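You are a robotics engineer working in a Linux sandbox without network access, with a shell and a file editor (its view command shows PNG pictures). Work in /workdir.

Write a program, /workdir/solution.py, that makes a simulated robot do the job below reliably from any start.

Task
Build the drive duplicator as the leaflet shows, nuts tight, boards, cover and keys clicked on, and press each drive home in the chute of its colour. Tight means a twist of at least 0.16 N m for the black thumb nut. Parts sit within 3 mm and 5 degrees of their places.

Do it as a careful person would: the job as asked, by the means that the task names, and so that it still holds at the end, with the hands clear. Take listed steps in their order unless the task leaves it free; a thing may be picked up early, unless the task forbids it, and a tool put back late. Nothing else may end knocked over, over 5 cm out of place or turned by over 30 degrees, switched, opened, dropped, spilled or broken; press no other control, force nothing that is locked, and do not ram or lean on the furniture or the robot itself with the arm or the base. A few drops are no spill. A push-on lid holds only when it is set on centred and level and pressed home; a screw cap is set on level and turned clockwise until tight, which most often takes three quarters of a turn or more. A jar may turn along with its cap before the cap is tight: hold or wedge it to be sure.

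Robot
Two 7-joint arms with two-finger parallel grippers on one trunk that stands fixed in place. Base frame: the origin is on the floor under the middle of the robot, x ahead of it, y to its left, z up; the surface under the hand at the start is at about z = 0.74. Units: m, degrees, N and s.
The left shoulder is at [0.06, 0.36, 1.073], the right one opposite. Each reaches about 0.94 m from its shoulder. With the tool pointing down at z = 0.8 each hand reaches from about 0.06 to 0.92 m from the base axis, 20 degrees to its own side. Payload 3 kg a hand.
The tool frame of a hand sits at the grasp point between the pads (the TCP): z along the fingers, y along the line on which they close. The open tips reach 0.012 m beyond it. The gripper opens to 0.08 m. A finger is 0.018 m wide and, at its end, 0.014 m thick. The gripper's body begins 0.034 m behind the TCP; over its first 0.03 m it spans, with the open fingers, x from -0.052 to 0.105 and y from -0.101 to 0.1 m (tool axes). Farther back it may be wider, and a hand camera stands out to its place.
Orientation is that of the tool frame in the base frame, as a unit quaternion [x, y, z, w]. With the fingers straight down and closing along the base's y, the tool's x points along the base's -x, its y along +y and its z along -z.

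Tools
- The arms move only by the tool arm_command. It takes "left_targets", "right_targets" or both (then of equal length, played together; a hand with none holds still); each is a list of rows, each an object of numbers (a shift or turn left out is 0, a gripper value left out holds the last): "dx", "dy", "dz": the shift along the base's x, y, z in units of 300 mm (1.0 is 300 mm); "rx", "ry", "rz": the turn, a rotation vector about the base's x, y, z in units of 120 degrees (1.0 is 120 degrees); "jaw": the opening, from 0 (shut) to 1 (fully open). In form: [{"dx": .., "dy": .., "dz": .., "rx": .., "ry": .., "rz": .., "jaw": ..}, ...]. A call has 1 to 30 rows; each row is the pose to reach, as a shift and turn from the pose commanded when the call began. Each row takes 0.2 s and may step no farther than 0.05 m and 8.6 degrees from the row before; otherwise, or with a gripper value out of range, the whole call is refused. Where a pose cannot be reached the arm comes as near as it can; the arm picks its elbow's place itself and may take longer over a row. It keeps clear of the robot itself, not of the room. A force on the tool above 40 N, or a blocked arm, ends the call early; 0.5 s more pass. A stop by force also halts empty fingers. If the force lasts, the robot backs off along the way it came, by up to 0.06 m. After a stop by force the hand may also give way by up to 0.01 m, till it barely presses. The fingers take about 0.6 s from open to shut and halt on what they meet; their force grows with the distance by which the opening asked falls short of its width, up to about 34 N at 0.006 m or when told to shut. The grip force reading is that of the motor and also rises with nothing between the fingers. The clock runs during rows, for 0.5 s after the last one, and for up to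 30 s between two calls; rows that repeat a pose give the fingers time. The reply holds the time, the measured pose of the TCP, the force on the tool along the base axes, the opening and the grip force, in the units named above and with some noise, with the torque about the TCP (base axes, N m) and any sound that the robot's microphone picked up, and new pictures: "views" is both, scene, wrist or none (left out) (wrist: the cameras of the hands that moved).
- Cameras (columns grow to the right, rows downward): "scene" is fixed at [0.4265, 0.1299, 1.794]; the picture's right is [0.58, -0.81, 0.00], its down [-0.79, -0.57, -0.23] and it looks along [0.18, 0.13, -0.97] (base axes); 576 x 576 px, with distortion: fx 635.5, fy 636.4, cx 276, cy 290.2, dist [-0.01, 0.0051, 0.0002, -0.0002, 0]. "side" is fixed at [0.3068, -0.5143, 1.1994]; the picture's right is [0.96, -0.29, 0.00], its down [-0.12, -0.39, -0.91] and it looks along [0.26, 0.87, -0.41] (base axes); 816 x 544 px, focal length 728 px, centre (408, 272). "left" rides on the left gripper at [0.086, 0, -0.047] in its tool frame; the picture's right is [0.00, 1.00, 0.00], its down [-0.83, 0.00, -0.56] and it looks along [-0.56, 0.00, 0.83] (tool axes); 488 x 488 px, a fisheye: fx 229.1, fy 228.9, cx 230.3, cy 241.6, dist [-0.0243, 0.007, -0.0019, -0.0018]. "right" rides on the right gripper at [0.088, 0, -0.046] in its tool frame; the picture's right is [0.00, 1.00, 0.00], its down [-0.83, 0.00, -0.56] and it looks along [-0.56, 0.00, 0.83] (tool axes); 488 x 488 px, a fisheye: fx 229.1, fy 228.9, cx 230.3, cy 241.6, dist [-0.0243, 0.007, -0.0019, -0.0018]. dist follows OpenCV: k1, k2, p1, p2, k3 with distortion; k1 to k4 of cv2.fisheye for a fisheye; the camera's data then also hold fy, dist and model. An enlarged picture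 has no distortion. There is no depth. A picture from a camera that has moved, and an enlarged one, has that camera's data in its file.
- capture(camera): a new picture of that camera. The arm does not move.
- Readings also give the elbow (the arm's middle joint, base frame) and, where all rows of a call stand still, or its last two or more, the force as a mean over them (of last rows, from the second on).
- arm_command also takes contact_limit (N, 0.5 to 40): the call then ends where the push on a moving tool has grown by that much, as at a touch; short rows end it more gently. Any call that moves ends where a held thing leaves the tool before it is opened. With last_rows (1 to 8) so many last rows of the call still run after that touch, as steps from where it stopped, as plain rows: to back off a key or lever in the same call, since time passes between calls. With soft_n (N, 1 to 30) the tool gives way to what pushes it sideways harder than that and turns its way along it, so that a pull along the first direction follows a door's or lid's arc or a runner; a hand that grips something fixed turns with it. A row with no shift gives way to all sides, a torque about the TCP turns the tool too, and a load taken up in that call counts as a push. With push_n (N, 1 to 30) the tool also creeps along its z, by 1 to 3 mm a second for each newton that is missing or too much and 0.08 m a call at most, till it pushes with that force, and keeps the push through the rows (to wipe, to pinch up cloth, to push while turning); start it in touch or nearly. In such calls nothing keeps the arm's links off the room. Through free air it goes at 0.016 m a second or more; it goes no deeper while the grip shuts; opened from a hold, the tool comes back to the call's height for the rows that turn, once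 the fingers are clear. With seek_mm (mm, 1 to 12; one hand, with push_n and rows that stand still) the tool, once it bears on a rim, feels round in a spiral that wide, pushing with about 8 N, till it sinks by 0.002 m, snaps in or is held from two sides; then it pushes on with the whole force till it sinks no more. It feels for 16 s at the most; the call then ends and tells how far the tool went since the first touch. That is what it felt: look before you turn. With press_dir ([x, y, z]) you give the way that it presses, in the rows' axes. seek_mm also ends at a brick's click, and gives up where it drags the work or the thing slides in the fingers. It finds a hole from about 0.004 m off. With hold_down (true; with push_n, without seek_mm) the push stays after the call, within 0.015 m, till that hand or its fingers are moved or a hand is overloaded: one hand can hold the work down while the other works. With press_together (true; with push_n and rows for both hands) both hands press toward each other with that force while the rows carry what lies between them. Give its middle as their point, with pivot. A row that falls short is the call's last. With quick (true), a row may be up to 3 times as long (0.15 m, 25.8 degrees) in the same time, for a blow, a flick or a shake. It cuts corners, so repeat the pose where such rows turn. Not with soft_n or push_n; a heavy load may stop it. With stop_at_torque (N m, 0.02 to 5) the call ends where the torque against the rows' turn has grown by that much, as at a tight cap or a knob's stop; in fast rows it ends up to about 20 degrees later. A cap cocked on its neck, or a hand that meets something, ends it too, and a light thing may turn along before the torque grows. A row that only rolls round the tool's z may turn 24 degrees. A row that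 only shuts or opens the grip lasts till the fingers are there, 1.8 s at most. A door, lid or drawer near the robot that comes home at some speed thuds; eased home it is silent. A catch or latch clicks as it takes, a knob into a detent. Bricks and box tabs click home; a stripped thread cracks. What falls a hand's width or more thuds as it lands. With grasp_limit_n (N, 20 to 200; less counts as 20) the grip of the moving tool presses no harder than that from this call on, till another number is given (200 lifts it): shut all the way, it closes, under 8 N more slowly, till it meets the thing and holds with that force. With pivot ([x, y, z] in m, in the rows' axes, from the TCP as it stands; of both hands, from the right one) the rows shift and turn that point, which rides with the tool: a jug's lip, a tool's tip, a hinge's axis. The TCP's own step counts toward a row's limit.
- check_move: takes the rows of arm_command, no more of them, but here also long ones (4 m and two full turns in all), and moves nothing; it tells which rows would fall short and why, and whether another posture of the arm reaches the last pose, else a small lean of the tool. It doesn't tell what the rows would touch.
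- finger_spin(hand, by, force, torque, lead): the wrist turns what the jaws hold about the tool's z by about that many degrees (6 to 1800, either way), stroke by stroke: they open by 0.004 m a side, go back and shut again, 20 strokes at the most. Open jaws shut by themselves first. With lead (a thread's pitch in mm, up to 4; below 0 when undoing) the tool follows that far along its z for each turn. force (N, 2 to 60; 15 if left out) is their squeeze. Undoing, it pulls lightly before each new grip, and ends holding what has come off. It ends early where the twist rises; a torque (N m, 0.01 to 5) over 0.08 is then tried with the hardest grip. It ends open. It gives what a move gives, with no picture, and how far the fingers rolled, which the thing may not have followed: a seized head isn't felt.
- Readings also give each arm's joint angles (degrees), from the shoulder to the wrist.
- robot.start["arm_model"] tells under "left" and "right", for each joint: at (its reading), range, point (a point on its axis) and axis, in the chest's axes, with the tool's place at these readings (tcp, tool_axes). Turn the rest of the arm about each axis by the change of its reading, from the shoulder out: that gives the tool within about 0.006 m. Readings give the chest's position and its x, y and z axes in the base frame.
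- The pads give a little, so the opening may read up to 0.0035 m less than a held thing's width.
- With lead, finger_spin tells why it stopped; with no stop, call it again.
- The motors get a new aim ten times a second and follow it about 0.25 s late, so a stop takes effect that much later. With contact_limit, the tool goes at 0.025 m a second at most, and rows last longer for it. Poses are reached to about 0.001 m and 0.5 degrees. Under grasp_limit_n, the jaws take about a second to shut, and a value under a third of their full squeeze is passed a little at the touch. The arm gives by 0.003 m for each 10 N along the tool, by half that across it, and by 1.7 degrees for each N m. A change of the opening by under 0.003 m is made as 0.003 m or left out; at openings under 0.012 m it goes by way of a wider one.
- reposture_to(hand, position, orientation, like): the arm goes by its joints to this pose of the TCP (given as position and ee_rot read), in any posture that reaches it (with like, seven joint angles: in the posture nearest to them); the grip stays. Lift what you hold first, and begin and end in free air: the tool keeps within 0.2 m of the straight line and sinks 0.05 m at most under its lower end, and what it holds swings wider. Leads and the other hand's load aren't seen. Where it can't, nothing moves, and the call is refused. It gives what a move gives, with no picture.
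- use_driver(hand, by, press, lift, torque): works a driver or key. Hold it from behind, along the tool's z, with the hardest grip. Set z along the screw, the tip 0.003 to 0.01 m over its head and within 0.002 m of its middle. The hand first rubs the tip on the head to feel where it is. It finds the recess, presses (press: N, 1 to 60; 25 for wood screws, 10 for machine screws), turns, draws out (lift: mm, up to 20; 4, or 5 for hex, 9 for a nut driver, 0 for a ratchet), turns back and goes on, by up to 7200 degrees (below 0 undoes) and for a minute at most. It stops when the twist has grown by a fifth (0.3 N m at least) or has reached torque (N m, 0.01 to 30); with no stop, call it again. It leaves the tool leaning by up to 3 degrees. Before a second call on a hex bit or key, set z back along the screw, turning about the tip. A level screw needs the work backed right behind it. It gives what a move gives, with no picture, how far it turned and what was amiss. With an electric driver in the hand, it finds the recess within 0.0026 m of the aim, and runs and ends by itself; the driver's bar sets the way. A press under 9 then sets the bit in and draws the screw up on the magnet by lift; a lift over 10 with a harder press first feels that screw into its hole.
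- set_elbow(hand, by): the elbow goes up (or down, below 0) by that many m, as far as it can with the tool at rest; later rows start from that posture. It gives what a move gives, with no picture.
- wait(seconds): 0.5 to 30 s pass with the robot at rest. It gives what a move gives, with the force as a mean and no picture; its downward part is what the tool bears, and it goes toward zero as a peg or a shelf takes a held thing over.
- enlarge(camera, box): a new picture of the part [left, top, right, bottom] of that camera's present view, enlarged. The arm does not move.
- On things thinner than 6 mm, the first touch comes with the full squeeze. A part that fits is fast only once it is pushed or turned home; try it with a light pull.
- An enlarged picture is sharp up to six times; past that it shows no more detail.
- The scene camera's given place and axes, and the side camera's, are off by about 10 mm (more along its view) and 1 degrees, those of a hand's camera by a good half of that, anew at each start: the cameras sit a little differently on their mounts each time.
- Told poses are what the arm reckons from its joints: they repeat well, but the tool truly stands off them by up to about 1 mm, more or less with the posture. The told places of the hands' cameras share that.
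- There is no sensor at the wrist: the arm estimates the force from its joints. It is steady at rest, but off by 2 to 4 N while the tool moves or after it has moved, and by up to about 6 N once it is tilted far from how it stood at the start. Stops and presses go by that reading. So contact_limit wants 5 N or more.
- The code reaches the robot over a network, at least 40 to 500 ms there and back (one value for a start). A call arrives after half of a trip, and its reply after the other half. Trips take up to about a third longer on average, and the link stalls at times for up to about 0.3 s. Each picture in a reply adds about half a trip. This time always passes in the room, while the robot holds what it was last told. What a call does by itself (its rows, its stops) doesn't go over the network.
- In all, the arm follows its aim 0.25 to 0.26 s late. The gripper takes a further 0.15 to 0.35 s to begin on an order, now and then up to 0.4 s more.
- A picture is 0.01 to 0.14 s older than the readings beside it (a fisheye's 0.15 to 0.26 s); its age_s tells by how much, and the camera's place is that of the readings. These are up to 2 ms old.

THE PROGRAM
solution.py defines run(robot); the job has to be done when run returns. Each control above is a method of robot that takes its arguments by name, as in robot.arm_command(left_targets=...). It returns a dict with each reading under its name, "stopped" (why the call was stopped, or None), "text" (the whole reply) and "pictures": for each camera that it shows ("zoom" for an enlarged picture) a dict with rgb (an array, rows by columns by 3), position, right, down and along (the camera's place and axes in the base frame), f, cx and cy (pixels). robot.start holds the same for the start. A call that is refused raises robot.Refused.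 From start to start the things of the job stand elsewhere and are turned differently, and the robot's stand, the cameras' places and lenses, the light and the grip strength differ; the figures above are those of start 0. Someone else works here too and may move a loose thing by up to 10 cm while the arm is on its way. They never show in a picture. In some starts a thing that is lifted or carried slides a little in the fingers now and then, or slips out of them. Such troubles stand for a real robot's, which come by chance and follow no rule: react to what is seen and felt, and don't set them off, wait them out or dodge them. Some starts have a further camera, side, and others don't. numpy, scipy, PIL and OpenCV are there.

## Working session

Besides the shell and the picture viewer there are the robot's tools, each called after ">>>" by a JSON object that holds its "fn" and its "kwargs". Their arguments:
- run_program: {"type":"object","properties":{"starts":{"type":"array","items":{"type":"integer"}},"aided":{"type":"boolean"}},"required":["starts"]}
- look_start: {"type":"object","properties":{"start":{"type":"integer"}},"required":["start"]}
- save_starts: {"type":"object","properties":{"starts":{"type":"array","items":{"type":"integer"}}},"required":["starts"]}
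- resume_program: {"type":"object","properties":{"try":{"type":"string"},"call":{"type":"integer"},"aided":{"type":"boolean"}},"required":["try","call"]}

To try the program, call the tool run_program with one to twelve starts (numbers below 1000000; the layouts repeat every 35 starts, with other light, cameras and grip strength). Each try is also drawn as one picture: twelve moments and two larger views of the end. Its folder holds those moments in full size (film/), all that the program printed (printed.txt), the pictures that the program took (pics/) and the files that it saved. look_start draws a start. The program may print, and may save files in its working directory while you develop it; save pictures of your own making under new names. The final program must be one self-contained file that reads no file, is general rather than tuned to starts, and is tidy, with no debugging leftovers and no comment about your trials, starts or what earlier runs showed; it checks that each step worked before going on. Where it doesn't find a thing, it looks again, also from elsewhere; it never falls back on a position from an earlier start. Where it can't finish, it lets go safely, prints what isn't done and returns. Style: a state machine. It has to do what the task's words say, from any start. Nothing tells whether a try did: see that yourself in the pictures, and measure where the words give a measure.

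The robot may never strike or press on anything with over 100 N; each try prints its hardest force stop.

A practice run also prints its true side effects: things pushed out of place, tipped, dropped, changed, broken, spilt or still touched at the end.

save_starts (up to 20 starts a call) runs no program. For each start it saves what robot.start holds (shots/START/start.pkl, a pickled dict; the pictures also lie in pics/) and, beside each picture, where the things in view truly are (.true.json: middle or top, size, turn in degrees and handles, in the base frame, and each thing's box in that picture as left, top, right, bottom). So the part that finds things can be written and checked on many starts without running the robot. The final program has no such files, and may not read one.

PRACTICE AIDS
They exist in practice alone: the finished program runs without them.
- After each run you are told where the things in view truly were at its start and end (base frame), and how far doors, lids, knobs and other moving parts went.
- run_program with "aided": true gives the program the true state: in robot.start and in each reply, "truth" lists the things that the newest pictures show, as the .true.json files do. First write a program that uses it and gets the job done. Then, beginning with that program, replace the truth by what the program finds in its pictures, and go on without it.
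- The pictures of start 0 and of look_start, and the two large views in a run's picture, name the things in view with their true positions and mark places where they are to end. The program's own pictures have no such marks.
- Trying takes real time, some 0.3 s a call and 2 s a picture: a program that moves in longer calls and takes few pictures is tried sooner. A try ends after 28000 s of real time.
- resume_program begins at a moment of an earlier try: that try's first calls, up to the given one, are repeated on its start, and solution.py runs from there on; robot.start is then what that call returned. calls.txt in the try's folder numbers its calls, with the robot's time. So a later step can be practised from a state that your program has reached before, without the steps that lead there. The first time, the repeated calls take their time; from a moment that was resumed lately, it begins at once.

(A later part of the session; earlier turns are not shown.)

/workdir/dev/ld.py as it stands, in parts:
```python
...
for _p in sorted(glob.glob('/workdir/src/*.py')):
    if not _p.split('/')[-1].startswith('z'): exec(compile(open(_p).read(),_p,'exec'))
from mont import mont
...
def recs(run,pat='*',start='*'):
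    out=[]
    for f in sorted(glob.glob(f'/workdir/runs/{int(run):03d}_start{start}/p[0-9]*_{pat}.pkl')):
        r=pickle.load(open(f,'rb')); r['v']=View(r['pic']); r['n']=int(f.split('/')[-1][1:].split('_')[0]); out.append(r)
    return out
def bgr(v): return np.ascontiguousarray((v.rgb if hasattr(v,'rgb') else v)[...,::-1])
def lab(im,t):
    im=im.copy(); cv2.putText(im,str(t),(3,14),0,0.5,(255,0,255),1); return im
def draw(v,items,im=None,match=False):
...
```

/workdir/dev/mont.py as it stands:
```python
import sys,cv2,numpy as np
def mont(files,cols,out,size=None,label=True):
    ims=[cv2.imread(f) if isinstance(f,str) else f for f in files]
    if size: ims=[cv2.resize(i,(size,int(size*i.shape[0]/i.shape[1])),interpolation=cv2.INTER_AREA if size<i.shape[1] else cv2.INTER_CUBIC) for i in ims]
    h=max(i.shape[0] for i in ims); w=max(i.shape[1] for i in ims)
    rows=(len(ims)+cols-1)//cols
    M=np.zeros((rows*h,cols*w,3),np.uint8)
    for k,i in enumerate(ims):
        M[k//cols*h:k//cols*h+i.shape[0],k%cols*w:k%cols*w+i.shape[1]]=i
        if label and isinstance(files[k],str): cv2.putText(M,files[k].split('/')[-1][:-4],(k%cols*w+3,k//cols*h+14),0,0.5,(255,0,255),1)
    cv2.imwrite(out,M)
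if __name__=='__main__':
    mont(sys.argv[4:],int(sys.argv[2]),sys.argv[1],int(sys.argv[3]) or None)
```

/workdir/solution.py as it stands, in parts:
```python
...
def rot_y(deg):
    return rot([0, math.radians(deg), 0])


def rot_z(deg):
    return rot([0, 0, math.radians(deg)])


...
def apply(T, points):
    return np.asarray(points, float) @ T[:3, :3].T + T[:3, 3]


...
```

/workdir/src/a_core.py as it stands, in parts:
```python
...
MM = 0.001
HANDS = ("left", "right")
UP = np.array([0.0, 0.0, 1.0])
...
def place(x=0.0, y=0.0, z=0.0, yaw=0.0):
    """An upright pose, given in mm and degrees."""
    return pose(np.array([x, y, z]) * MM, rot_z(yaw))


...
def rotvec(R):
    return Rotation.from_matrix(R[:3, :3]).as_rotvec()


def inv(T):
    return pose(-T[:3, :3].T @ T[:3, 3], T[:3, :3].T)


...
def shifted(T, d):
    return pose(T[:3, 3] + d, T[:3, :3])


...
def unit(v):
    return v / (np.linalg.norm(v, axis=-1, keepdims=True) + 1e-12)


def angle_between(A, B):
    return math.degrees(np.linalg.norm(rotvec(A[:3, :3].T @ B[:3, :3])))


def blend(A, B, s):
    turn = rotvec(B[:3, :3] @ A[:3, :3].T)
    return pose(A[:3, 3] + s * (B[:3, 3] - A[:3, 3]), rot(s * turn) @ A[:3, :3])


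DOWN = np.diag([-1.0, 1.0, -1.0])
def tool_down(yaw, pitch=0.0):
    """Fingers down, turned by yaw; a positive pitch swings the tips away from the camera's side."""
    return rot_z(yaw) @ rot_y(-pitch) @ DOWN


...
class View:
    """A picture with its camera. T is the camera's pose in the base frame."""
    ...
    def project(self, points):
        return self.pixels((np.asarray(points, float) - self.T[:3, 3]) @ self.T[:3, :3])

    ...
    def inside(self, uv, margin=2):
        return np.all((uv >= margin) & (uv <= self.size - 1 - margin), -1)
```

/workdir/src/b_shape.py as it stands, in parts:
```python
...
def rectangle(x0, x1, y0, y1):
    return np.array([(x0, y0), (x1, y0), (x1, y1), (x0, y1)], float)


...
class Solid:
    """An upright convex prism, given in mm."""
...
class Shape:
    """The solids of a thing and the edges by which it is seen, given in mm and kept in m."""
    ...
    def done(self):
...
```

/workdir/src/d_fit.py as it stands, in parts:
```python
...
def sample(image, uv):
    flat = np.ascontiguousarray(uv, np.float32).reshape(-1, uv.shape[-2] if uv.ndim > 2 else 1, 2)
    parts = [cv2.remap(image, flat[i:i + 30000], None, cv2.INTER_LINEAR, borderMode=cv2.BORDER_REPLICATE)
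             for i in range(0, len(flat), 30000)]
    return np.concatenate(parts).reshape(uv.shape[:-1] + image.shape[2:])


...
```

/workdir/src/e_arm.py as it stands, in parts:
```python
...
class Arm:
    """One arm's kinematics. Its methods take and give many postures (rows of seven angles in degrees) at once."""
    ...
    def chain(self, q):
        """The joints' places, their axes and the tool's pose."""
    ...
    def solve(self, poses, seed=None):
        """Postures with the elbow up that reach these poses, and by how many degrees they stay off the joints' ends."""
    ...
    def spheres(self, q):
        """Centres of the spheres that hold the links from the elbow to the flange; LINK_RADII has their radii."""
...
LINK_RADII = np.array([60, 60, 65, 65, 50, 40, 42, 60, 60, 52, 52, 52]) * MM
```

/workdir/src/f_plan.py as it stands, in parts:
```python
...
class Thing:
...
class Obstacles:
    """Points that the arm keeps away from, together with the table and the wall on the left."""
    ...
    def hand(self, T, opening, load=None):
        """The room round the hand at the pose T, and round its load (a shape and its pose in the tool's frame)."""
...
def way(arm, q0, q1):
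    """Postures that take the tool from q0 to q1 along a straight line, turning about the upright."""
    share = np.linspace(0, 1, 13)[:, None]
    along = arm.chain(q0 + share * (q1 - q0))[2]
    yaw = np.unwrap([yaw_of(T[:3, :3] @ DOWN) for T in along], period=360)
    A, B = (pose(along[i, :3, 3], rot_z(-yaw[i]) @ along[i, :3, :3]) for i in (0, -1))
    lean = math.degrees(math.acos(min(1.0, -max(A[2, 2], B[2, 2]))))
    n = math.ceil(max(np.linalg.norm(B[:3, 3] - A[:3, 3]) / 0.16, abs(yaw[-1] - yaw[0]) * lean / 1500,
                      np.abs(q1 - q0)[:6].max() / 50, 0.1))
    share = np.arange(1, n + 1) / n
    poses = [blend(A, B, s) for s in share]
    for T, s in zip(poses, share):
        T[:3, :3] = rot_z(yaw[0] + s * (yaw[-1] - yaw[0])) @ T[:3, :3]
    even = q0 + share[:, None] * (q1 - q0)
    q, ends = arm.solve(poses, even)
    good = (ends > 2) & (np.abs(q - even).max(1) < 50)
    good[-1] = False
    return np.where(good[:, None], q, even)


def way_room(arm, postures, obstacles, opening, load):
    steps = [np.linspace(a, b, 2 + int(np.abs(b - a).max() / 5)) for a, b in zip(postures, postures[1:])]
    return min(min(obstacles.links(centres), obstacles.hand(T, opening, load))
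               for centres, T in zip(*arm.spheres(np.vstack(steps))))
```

```bash
cd /workdir && cat > src/g_hand.py <<'EOF'
# ---------------------------------------------------------------- one hand with its camera

def finger_shape():
    """One finger, standing on its side: x away from the other finger, y along the tool's z."""
    s = Shape()
    s.solids.append(Solid([(0, -45), (27, -45), (14, 12), (0, 12)], -10.5, 10.5))
    return s.done()


def palm_shape():
    s = Shape()
    s.solids.append(Solid(rectangle(-20, 20, -102, 102), -110, -34))
    return s.done()


FINGER, PALM = finger_shape(), palm_shape()
FINGER_AXES = np.array([[0.0, 0, 1], [1, 0, 0], [0, 1, 0]])
OPEN = 80 * MM


class Trouble(Exception):
    """A step did not go as it should."""


class Hand:
    def __init__(self, robot, name, readings):
        self.robot, self.name, self.readings = robot, name, readings
        self.arm = Arm(name, robot.start)
        self.lens = View(robot.start["pictures"][name])
        self.mount = inv(self.pose) @ self.lens.told
        self.fix = np.eye(4)
        self.aim, self.jaw = self.pose, OPEN
        self.thing, self.hold = None, None

    def read(self, what):
        return np.array(self.readings[self.name + "_" + what], float)

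    @property
    def pose(self):
        return pose(self.read("position"), Rotation.from_quat(self.read("ee_rot")).as_matrix())

    @property
    def posture(self):
        return self.read("joint angles")

    @property
    def width(self):
        return float(self.read("grip_width"))

    @property
    def load(self):
        return (self.thing.kind.shape, self.hold) if self.thing else None

    def call(self, control, **arguments):
        try:
            reply = getattr(self.robot, control)(**arguments)
        except self.robot.Refused as refusal:
            raise Trouble(f"{control} was refused: {refusal}")
        self.readings.update(reply)
        return reply

    def move(self, *poses, jaw=None, step=30 * MM, turn=7.0, rest=0, **options):
        """Goes straight through these poses. Gives why it stopped short, or None."""
        self.jaw = self.jaw if jaw is None else float(np.clip(jaw, 0, OPEN))
        path = [self.aim]
        for goal in poses:
            start = path[-1]
            n = math.ceil(max(np.linalg.norm(goal[:3, 3] - start[:3, 3]) / step, angle_between(start, goal) / turn, 0.1))
            path += [blend(start, goal, (i + 1) / n) for i in range(n)]
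        path = path[1:] + path[-1:] * rest
        for first in range(0, len(path), 30):
            part, rows = path[first:first + 30], []
            for T in part:
                numbers = np.r_[(T[:3, 3] - self.aim[:3, 3]) / 0.3, np.degrees(rotvec(T @ inv(self.aim))) / 120,
                                self.jaw / OPEN]
                rows.append(dict(zip(("dx", "dy", "dz", "rx", "ry", "rz", "jaw"), numbers.tolist())))
            stopped = self.call("arm_command", **{self.name + "_targets": rows}, **options)["stopped"]
            self.aim = self.pose if stopped or "push_n" in options else part[-1]
            if stopped:
                return stopped
        return None

    def lift(self, by, **options):
        return self.move(shifted(self.aim, by * UP), **options)

    def set_jaw(self, opening, **options):
        self.move(rest=1, jaw=opening, **options)

    def swing(self, q):
        """Goes by the joints to the posture q. Gives why it stopped short, or None."""
        T = self.arm.chain(q)[2][0]
        stopped = self.call("reposture_to", hand=self.name, position=T[:3, 3].tolist(), like=list(map(float, q)),
                            orientation=Rotation.from_matrix(T[:3, :3]).as_quat().tolist())["stopped"]
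        self.aim = self.pose
        return stopped

    def settle(self):
        self.call("wait", seconds=0.5)

    def view(self, picture):
        view = View(picture)
        view.T, view.tool = view.told @ self.fix, view.told @ inv(self.mount)
        view.screens = [(PALM, view.tool, MM)] + [
            (FINGER, view.tool @ place(yaw=yaw) @ pose((0, self.width / 2, 0), FINGER_AXES), 0.7 * MM) for yaw in HALF]
        self.aim = view.tool
        return view

    def capture(self):
        return self.view(self.call("capture", camera=self.name)["pictures"][self.name])

    def enlarge(self, middle, half):
        half = int(np.clip(half, 41, 170))
        x, y = np.clip(middle, half, self.lens.size - half).astype(int).tolist()
        return self.view(self.call("enlarge", camera=self.name, box=[x - half, y - half, x + half, y + half])
                         ["pictures"]["zoom"])

    def look(self, points, margin=6 * MM, widest=200):
        """Enlarged pictures that together show these points, none over widest pixels of the camera's own."""
        self.lens.T = self.pose @ self.mount @ self.fix
        uv = self.lens.project(points)
        edge = margin * self.lens.f[0] / np.linalg.norm(points - self.lens.T[:3, 3], axis=1).min()
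        span = np.ptp(uv, axis=0)
        along = uv[:, span.argmax()]
        cuts = np.linspace(along.min(), along.max(), 1 + math.ceil(span.max() / widest + 0.01))
        parts = [uv[(along >= low) & (along <= high)] for low, high in zip(cuts, cuts[1:])]
        return [self.enlarge((part.min(0) + part.max(0)) / 2, np.ptp(part, axis=0).max() / 2 + edge)
                for part in parts if len(part)]
EOF
python3 - <<'EOF'
p='/workdir/src/f_plan.py'; s=open(p).read()
s+='''

def raised(arm, q, height):
    """The posture with the tool at least that high, drawn in toward the shoulder as far as need be."""
    T = arm.chain(q)[2][0]
    if T[2, 3] > height - 15 * MM:
        return q
    inward = unit((arm.shoulder - T[:3, 3]) * [1, 1, 0])
    above, ends = arm.solve([shifted(T, (height - T[2, 3]) * UP + d * inward) for d in np.arange(8) * 0.02], q)
    return above[np.argmax(ends > 3)] if np.any(ends > 3) else q


def route(arm, q0, q1, obstacles, opening, load):
    """The postures by which the tool gets from q0 to q1 as low as is safe, and the room on that way."""
    wanted = min([25 * MM] + [0.7 * way_room(arm, [q, q], obstacles, opening, load) for q in (q0, q1)])
    best = None
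    for height in (0, 0.09, 0.13, 0.17, 0.21, 0.26, 0.31, 0.36):
        first, last = (raised(arm, q, obstacles.table + height) for q in (q0, q1))
        postures = [q0] + [first] * (first is not q0) + list(way(arm, first, last)) + [q1] * (last is not q1)
        room = way_room(arm, postures, obstacles, opening, load)
        if best is None or room > best[1]:
            best = postures[1:], room
        if room >= wanted:
            break
    return best
'''
open(p,'w').write(s)
EOF
cat > dev/t1.py <<'EOF'
exec(open('/workdir/dev/ld.py').read())
st=pickle.load(open('/workdir/shots/0/start.pkl','rb')); arms={h:Arm(h,st) for h in HANDS}
mount=inv(pose(st['left_position'],DOWN))@View(st['pictures']['left']).told
for h,xy in [('left',(0.5,0.42)),('left',(0.76,0.36)),('right',(0.5,-0.02)),('right',(0.76,-0.04))]:
    yaws=np.arange(-180,180,20); P=[]
    for y in yaws:
        R=tool_down(y,-44); P.append(pose(np.array([*xy,1.14])-R@mount[:3,3],R))
    q,e=arms[h].solve(P)
    print(h,xy)
    for y,qq,ee in zip(yaws,q,e):
        if ee>5:
            c,T=arms[h].spheres(qq); print('  ',y,np.round(qq),'%.0f'%ee,'ymax %.2f'%((c[0,:,1]+LINK_RADII).max()))
EOF
python3 dev/t1.py
```

```text
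left (0.5, 0.42)
   -140 [-11. -31.   6. 162. -63.  23. -90.] 12 ymax 0.44
   -120 [  2. -25.   3. 155. -58.  46. -74.] 19 ymax 0.47
   -100 [  9. -16.   2. 144. -50.  64. -61.] 30 ymax 0.47
   -80 [ 11.  -6.   1. 133. -41.  77. -50.] 41 ymax 0.46
   -60 [ 10.   2.  -0. 122. -32.  88. -40.] 52 ymax 0.45
   -40 [  6.   9.  -0. 111. -23.  97. -29.] 63 ymax 0.46
   -20 [  1.  14.  -0. 103. -14. 104. -18.] 71 ymax 0.47
   0 [ -5.  17.  -0.  99.  -4. 108.  -5.] 71 ymax 0.49
   20 [-12.  17.   0. 100.   6. 107.   8.] 72 ymax 0.54
   40 [-17.  13.   0. 105.  16. 103.  21.] 69 ymax 0.60
   60 [-22.   8.   0. 113.  25.  96.  32.] 61 ymax 0.64
   80 [-26.   0.   0. 124.  34.  86.  42.] 50 ymax 0.67
   100 [-27.  -8.  -1. 135.  43.  74.  52.] 39 ymax 0.67
   120 [-24. -18.  -2. 146.  52.  60.  63.] 28 ymax 0.64
   140 [-16. -26.  -4. 156.  60.  42.  77.] 18 ymax 0.60
left (0.76, 0.36)
   -180 [  -0.   12.    0.  126.    0.   -2. -180.] 29 ymax 0.47
   -160 [   1.   12.   -3.  119.  -60.   14. -107.] 47 ymax 0.47
   -140 [  7.  14.  -2. 113. -60.  34. -90.] 61 ymax 0.45
   -120 [ 12.  20.  -3. 103. -53.  54. -79.] 71 ymax 0.43
   -100 [ 15.  29.  -3.  87. -45.  73. -70.] 59 ymax 0.41
   -80 [ 15.  42.  -3.  64. -38.  93. -63.] 36 ymax 0.40
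   80 [-15.  43.   3.  63.  38.  93.  63.] 35 ymax 0.61
   100 [-15.  29.   3.  87.  45.  73.  70.] 49 ymax 0.61
   120 [-12.  20.   3. 102.  53.  54.  79.] 40 ymax 0.58
   140 [ -7.  14.   2. 113.  59.  34.  90.] 29 ymax 0.54
right (0.5, -0.02)
   -180 [ 41.  -9.   2. 141. -67.  30. -82.] 33 ymax 0.03
   -160 [ 31. -10.   2. 144. -75.   9. -96.] 30 ymax -0.01
   -100 [ 32.  -8.  -1. 139.  65.  35.  80.] 35 ymax -0.05
   -80 [ 25.  -2.  -0. 130.  56.  54.  69.] 44 ymax -0.07
   -60 [ 21.   6.   1. 119.  47.  71.  60.] 55 ymax -0.06
   -40 [ 21.  15.   1. 105.  38.  85.  50.] 69 ymax -0.03
   -20 [23. 25.  1. 90. 29. 99. 40.] 62 ymax 0.01
   0 [ 27.  33.   1.  76.  20. 110.  29.] 48 ymax 0.06
   20 [ 32.  40.   1.  64.  10. 119.  15.] 36 ymax 0.12
   40 [ 38.  42.  -0.  60.  -1. 122.  -2.] 32 ymax 0.17
   60 [ 44.  38.  -1.  66. -12. 118. -18.] 38 ymax 0.20
   80 [ 49.  31.  -1.  79. -22. 108. -32.] 51 ymax 0.23
   100 [ 53.  23.  -1.  93. -31.  96. -43.] 65 ymax 0.23
   120 [ 54.  14.  -1. 108. -40.  82. -53.] 66 ymax 0.20
   140 [ 53.   5.  -0. 121. -49.  67. -62.] 53 ymax 0.16
   160 [ 49.  -3.   0. 133. -58.  50. -71.] 41 ymax 0.10
right (0.76, -0.04)
   -180 [  29.   23.   -5.  103.  -51.   20. -111.] 53 ymax 0.01
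   -160 [  27.   22.   -4.  110.  -16.    4. -160.] 37 ymax -0.03
   -100 [13. 30.  4. 88. 50. 52. 88.] 31 ymax -0.08
   -80 [10. 41.  4. 69. 43. 73. 79.] 40 ymax -0.10
   120 [ 39.  50.  -4.  54. -41.  85. -77.] 26 ymax 0.18
   140 [ 38.  35.  -4.  80. -47.  61. -83.] 52 ymax 0.14
   160 [ 34.  26.  -4.  95. -52.  41. -94.] 67 ymax 0.08
```

```bash
cd /workdir && cat > src/i_cell.py <<'EOF'
# ---------------------------------------------------------------- the table, and the hands' ways over it

TABLE = 0.74
TALLEST = 0.16
PARKS = {"left": (0.27, 0.44, 1.22), "right": (0.27, -0.5, 1.15)}
STATIONS = {"left": ((0.5, 0.42), (0.76, 0.36)), "right": ((0.5, -0.02), (0.76, -0.04))}
NO_POINTS = np.zeros((0, 3))


class Cell:
    """What is known of the table. Until it has been surveyed, the hands stay high and away from the wall."""

    def __init__(self, robot):
        readings = dict(robot.start)
        self.hands = [Hand(robot, name, readings) for name in HANDS]
        self.base, self.things = None, []
        self.clutter, self.wall, self.surveyed = NO_POINTS, 0.62, False

    def obstacles(self, without=None):
        if not self.surveyed:
            return Obstacles(NO_POINTS, TABLE + TALLEST, self.wall)
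        skins = [apply(thing.T, thing.kind.shape.skin) for thing in self.things + [self.base] if thing is not without]
        return Obstacles(np.vstack(skins + [self.clutter]), TABLE, self.wall)

    def travel(self, hand, q):
        """Takes a hand to the posture q, with the other one out of its way."""
        for other in self.hands:
            if other is not hand:
                self.park(other)
        self.follow(hand, q)

    def park(self, hand):
        spot = pose(PARKS[hand.name], DOWN)
        if np.linalg.norm(hand.pose[:3, 3] - spot[:3, 3]) > 0.03:
            self.follow(hand, hand.arm.solve(spot)[0][0])

    def follow(self, hand, q):
        postures, _ = route(hand.arm, hand.posture, q, self.obstacles(hand.thing), hand.width, hand.load)
        for posture in postures:
            stopped = hand.swing(posture)
            if stopped:
                raise Trouble(f"the {hand.name} arm stopped on its way: {stopped}")

    def viewpoints(self, hand, target, distance, pitch, tilt):
        """Postures, the easiest first, in which the camera is that far from target and tilt degrees off its upright."""
        yaws = np.arange(-180, 180, 20)
        poses = [pose(target + distance * rot_z(yaw) @ rot_y(-tilt) @ UP - R @ hand.mount[:3, 3], R)
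                 for yaw, R in ((yaw, tool_down(yaw, pitch)) for yaw in yaws)]
        postures, ends = hand.arm.solve(poses)
        obstacles = self.obstacles(hand.thing)
        cost = np.abs(postures[:, 4]) - np.minimum(ends, 40)
        return [postures[i] for i in np.argsort(cost) if ends[i] > 12 and abs(postures[i, 4]) < 70
                and way_room(hand.arm, [postures[i]] * 2, obstacles, OPEN, None) > 15 * MM]

    def overview(self, hand, spot):
        """Two sets of pictures from above this spot, taken a few centimetres apart."""
        postures = self.viewpoints(hand, np.r_[spot, TABLE], 0.4, -44, 0)
        if not postures:
            return []
        self.travel(hand, postures[0])
        sets = []
        for step in (0, 45 * MM):
            if step:
                hand.move(shifted(hand.aim, step * hand.aim[:3, 1] * -np.sign(hand.aim[1, 1])))
            hand.settle()
            whole = hand.capture()
            below = whole.project(whole.T[:3, 3] - UP)
            sets.append([whole] + [hand.enlarge(below + (x, y), 78) for x in (-68, 68) for y in (-68, 68)])
        return sets

    def orbit(self, hand):
        """Pictures of the base from all round it."""
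        views, target = [], apply(self.base.T, BASE.shape.middle)
        rounds = [sorted(self.viewpoints(hand, target, 0.31, pitch, tilt), key=lambda q: q[6])
                  for pitch, tilt in ((-34, 0), (0, 25))]
        postures = [found[i] for found in rounds if found for i in {0, len(found) // 2, len(found) - 1}]
        for q in sorted(postures, key=lambda q: q[6]):
            self.travel(hand, q)
            hand.settle()
            views += hand.look(apply(self.base.T, BASE.shape.corners), 15 * MM, 300)
        return views
EOF
cat > dev/hooks.py <<'EOF'

import pickle, time, os
NAMES={'duplicator base':BASE,'orange drive chute':ORANGE_CHUTE,'teal drive chute':TEAL_CHUTE,'clamp bar':CLAMP,'connector board':CONNECTOR,'target drive':ORANGE_DRIVE,'source drive':TEAL_DRIVE,'black thumb nut':NUT,'switch board':SWITCH,'display module':DISPLAY,'switch cover':COVER,'white key cap':WHITE_KEY,'red key cap':RED_KEY,'yellow key cap':YELLOW_KEY}
def things_of(tr): return [Thing(NAMES[t['name']],pose([*t['centre'][:2],t['foot_top_z'][0]],rot_z(t['yaw']))) for t in tr if t['name'] in NAMES]
class DEV:
    n=0; calls=0; tag='x'; truth={}; log=open('log.txt','w'); t0=time.time(); seen=[]; keep=True
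def note(*a):
    print(*[np.round(x,2) if isinstance(x,np.ndarray) else ('%.2f'%x if isinstance(x,float) else x) for x in a],file=DEV.log,flush=True)
def extra(r):
    return ' | '.join(l for l in r['text'].split('\n') if l.strip() and not l.startswith(('left_','right_','chest','clock','left joints','right joints','stops so','hardest','stopped in')))
_call=Hand.call
def call(self,control,**a):
    try: r=_call(self,control,**a)
    except Trouble as e:
        note('   REFUSED',control,str(e)[:200]); raise
    DEV.calls+=1
    if 'truth' in r: DEV.seen=r['truth']
    if control not in('enlarge','capture','wait'):
        o={k:v for k,v in a.items() if k not in('hand','position','orientation','like') and 'targets' not in k}
        note('   #%d %.1f %s %s'%(DEV.calls,r['clock'],self.name[0],control[:4]),o or '',np.round(self.pose[:3,3]*1000,1),'F',np.round(self.read('ft_force'),1),'w%.1f'%(self.width*1000),'g%.0f'%self.read('gripper_force'),extra(r)[:400])
    return r
Hand.call=call
_view=Hand.view
def view(self,picture):
    v=_view(self,picture); v.n=DEV.n
    if DEV.keep:
        pic=dict(picture); pic['rgb']=cv2.imencode('.webp',np.ascontiguousarray(pic['rgb']),[cv2.IMWRITE_WEBP_QUALITY,101 if DEV.keep=='exact' else 97])[1]
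        pickle.dump(dict(tag=DEV.tag,cam=self.name,pic=pic,fix=self.fix,tool=v.tool,w=self.width,truth=DEV.seen,screens=[(s is PALM,T,g) for s,T,g in v.screens]),open('p%03d_%s.pkl'%(DEV.n,DEV.tag),'wb'))
    DEV.n+=1
    return v
Hand.view=view
EOF
cat > dev/build.py <<'EOF'
import sys,glob
parts=sorted(glob.glob('/workdir/src/*.py'))
if len(sys.argv)>1:
    parts=parts+['/workdir/dev/hooks.py']+[a for a in sys.argv[1:] if a.endswith('.py')]
open('/workdir/solution.py','w').write('\n\n'.join(open(p).read().strip('\n')+'\n' for p in parts))
EOF
cat > dev/e7.py <<'EOF'
def run(robot):
    cell=Cell(robot); DEV.keep='exact'
    allt=list(robot.start['truth'])
    for h in cell.hands:
        for k,spot in enumerate(STATIONS[h.name]):
            DEV.tag='over%s%d'%(h.name[0],k)
            cell.overview(h,spot)
    cell.base=[t for t in things_of(allt) if t.kind is BASE][0]
    for h in cell.hands[::-1]:
        DEV.tag='orbit'+h.name[0]
        cell.orbit(h)
    print('done',DEV.n,cell.hands[0].readings['clock'],time.time()-DEV.t0)
EOF
python3 - <<'EOF'
p='/workdir/dev/ld.py'; s=open(p).read()
s=s.replace("""        r=pickle.load(open(f,'rb')); r['v']=View(r['pic']);""","""        r=pickle.load(open(f,'rb'))
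        if r['pic']['rgb'].ndim<3: r['pic']['rgb']=cv2.imdecode(r['pic']['rgb'],1)
        r['v']=View(r['pic'])
        if 'fix' in r: r['v'].T=r['v'].told@r['fix']; r['v'].tool=r['tool']; r['v'].screens=[(PALM if a else FINGER,T,g) for a,T,g in r['screens']]
        r['tag']=r['tag'];""")
s=s.replace("    if not _p.split('/')[-1].startswith('z'): exec","    exec")
open(p,'w').write(s)
EOF
python3 -c "
import cv2,numpy as np
a=cv2.imread('start0/pics/000_left.png'); b=cv2.imencode('.webp',a,[cv2.IMWRITE_WEBP_QUALITY,101])[1]; print(b.shape,(cv2.imdecode(b,1)==a).all())"; python3 dev/build.py dev/e7.py; df -h /workdir | tail -1
```

```text
(212988,) True
/dev/vda        252G  2.1G   80G   3% /
```

>>> {"fn": "run_program", "kwargs": {"starts": [0], "aided": true}}

```text
start 0: the program ran to its end; ended at 163 s after 130 calls; force stops 0; side effects: none; picture: runs/012_start0/film.png
truly, at the start (base frame, m): duplicator base middle [0.637, 0.275, 0.759], turned -87.0 degrees; orange drive chute middle [0.751, 0.283, 0.766], turned -90.0 degrees; teal drive chute middle [0.825, 0.225, 0.766], turned -85.0 degrees; clamp bar middle [0.414, 0.524, 0.747], turned 52.0 degrees; clamp bar middle [0.467, 0.417, 0.747], turned 78.0 degrees; connector board middle [0.458, 0.033, 0.747], turned 11.0 degrees; target drive middle [0.674, 0.072, 0.817], turned -119.0 degrees; connector board middle [0.565, -0.017, 0.747], turned -179.0 degrees; source drive middle [0.719, 0.047, 0.817], turned -119.0 degrees; black thumb nut middle [0.832, 0.089, 0.746], turned -109.0 degrees; black thumb nut middle [0.453, 0.143, 0.746], turned 93.0 degrees; switch board middle [0.844, 0.598, 0.751], turned 48.0 degrees; display module middle [0.449, 0.277, 0.748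], turned 18.0 degrees; switch cover middle [0.596, 0.556, 0.748], turned 84.0 degrees; white key cap middle [0.529, 0.225, 0.746], turned 67.0 degrees; red key cap middle [0.688, 0.42, 0.746], turned -158.0 degrees
truly, at the end (base frame, m): duplicator base middle [0.637, 0.275, 0.759], turned -87.0 degrees; orange drive chute middle [0.751, 0.283, 0.766], turned -90.0 degrees; teal drive chute middle [0.825, 0.225, 0.766], turned -85.0 degrees; clamp bar middle [0.414, 0.524, 0.747], turned 52.0 degrees; clamp bar middle [0.467, 0.417, 0.747], turned 78.0 degrees; connector board middle [0.458, 0.033, 0.747], turned 11.0 degrees; target drive middle [0.674, 0.072, 0.817], turned -119.0 degrees; connector board middle [0.565, -0.017, 0.747], turned -179.0 degrees; source drive middle [0.719, 0.047, 0.817], turned -119.0 degrees; black thumb nut middle [0.832, 0.089, 0.746], turned -109.0 degrees; black thumb nut middle [0.453, 0.143, 0.746], turned 93.0 degrees; switch board middle [0.844, 0.598, 0.751], turned 48.0 degrees; display module middle [0.449, 0.277, 0.748], turned 18.0 degrees; switch cover middle [0.596, 0.556, 0.748], turned 84.0 degrees; white key cap middle [0.529, 0.225, 0.746], turned 67.0 degrees; red key cap middle [0.688, 0.42, 0.746], turned -158.0 degrees
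done 49 162.1 91.8528881072998
```

```bash
cd /workdir && head -70 runs/012_start0/log.txt | cut -c1-170 | tail -32; python3 - <<'EOF'
exec(open('/workdir/dev/ld.py').read())
R=recs(12,'over*')
print(len(R),[r['tag'] for r in recs(12,'orbit*')])
ims=[]
for k in range(4):
    rs=R[k*10:k*10+5]
    res=0.001
    X,Y=np.meshgrid(np.arange(1.1,0.28,-res),np.arange(0.78,-0.42,-res),indexing='ij')
    G=np.stack([X,Y,0*X+0.74],-1); im=np.zeros(X.shape+(3,),np.uint8)
    for r in rs[1:]:
        v=r['v']; uv=v.project(G); m=v.inside(uv)
        im[m]=sample(bgr(v),uv)[m]
    ims.append(im)
cv2.imwrite('v/a.png',cv2.resize(np.vstack([np.hstack([ims[1],ims[3]]),np.hstack([ims[0],ims[2]])]),None,fx=0.62,fy=0.62,interpolation=cv2.INTER_AREA))
EOF
```

```text
   #81 89.7 r repo  [ 648.6  132.8 1003.9] F [0.7 2.4 0.1] w79.9 g0 
   #82 91.1 r repo  [601.4 244.7 982.5] F [-2.3  0.9  0.2] w79.9 g0 
   #85 95.1 r repo  [589.9 275.4 982.5] F [1.  0.2 0.6] w79.9 g0 
   #88 98.7 r repo  [600.1 261.9 973.1] F [1.7 0.4 1.5] w79.9 g0 
   #89 100.4 r repo  [607.9 251.5 966. ] F [-1.9  0.1  0. ] w79.9 g0 
   #90 102.3 r repo  [614.8 243.8 962.2] F [0.4 1.6 0.3] w79.9 g0 
   #91 104.1 r repo  [623.  237.9 964.5] F [ 0.4  0.6 -0.7] w79.9 g0 
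   #92 106.0 r repo  [633.8 233.1 970.9] F [ 0.4  1.5 -1.4] w79.9 g0 
   #93 107.8 r repo  [645.9 228.8 982.9] F [-1.3  2.7 -0.5] w79.9 g0 
   #96 111.5 r repo  [ 583.6  107.3 1010.9] F [ 0.4  1.5 -1. ] w79.9 g0 
   #97 113.1 r repo  [ 520.7  -14.1 1039. ] F [ 1.9  0.9 -0.6] w79.9 g0 
   #98 114.7 r repo  [ 457.6 -135.6 1066.6] F [2.2 1.4 2. ] w79.9 g0 
   #99 116.3 r repo  [ 395.3 -257.2 1094.8] F [-0.1 -0.1 -0.9] w79.9 g0 
   #100 117.9 r repo  [ 332.7 -378.3 1122.4] F [1.9 1.1 1.5] w79.9 g0 
   #101 119.9 r repo  [ 270.1 -499.6 1149.7] F [ 2.1 -0.4  1.5] w79.9 g0 
   #102 121.8 l repo  [ 372.6  394.4 1163.1] F [ 0.   0.2 -0.4] w79.9 g0 
   #103 123.7 l repo  [ 474.7  349.4 1106. ] F [-1.   1.3  0.3] w79.9 g0 
   #104 126.5 l repo  [ 577.   305.8 1049.9] F [-0.5  0.7 -1.1] w79.9 g0 
   #105 128.6 l repo  [679.3 260.9 993.2] F [-0.1  1.3  1. ] w79.9 g0 
   #108 132.2 l repo  [635.3 268.5 987.8] F [-0.8  0.8  0.2] w79.9 g0 
   #109 134.5 l repo  [591.4 276.2 983. ] F [ 0.   1.8 -0.4] w79.9 g0 
   #112 138.0 l repo  [598.5 288.8 986.8] F [ 0.2  2.3 -1.2] w79.9 g0 
   #113 139.6 l repo  [606.  301.3 990.1] F [-1.4 -0.6 -0.3] w79.9 g0 
   #114 141.3 l repo  [614.  314.1 993.2] F [-1.4 -0.9 -0.3] w79.9 g0 
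   #117 144.7 l repo  [646.3 286.2 987.8] F [ 0.   1.4 -1.1] w79.9 g0 
   #118 146.7 l repo  [678.7 259.3 982.1] F [1.5 2.5 0.9] w79.9 g0 
   #121 150.3 l repo  [662.5 273.3 982.3] F [2.5 0.8 0.4] w79.9 g0 
   #122 151.9 l repo  [646.7 287.1 982.2] F [ 1.2  1.  -1.5] w79.9 g0 
   #123 154.2 l repo  [631.2 300.4 981.6] F [-0.4  0.7 -0.9] w79.9 g0 
   #124 155.8 l repo  [616.  313.7 981.9] F [-1.5  0.3 -0.7] w79.9 g0 
   #127 159.3 l repo  [622.6 271.6 987.4] F [-1.5  1.7 -0.6] w79.9 g0 
   #128 160.8 l repo  [630.1 230.3 993.4] F [-0.2  0.7 -0.2] w79.9 g0 
40 ['orbitr', 'orbitr', 'orbitr', 'orbitl', 'orbitl', 'orbitl', 'orbitl', 'orbitl', 'orbitl']
```

View /workdir/v/a.png

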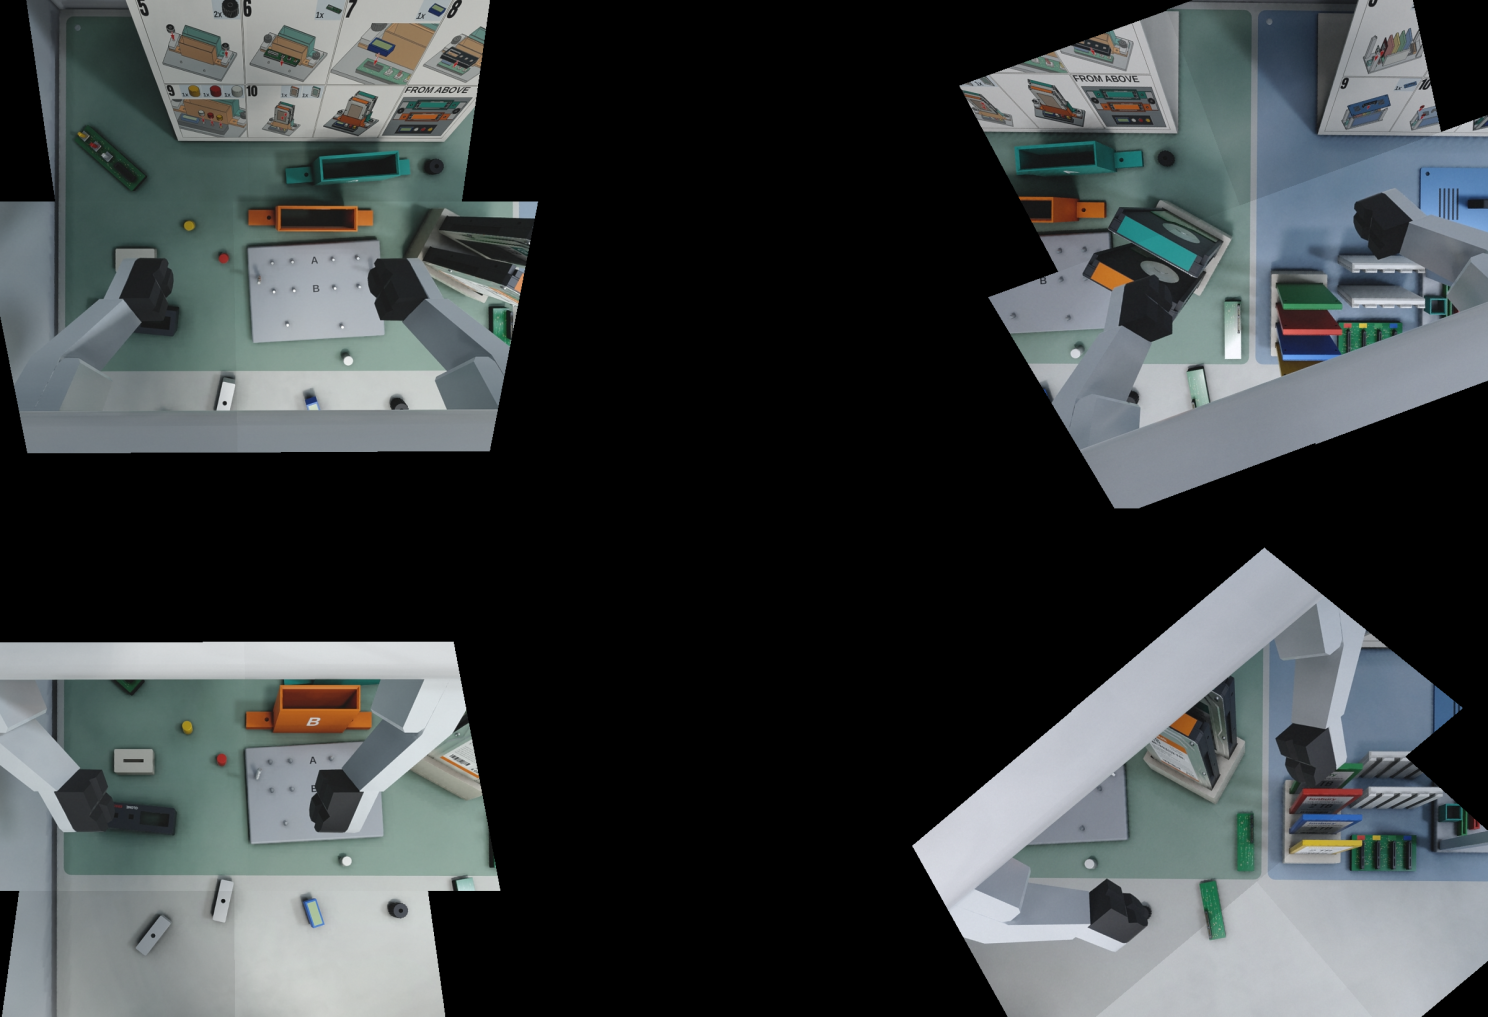

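```bash
cd /workdir && python3 - <<'EOF'
p='src/i_cell.py'; s=open(p).read()
s=s.replace("0.4, -44, 0)","0.4, -15, 0)").replace("((-34, 0), (0, 25))","((-20, 0), (5, 25))")
s=s.replace("for x in (-68, 68) for y in (-68, 68)]","for x in (-66, 66) for y in (-66, 66)]")
open(p,'w').write(s)
p='src/f_plan.py'; s=open(p).read()
s=s.replace("/ 0.16, abs(yaw[-1] - yaw[0]) * lean / 1500,\n                      np.abs(q1 - q0)[:6].max() / 50, 0.1))","/ 0.3, abs(yaw[-1] - yaw[0]) * lean / 3500,\n                      np.abs(q1 - q0)[:6].max() / 70, 0.1))")
open(p,'w').write(s)
EOF
python3 dev/build.py dev/e7.py
```

```text
(no output)
```

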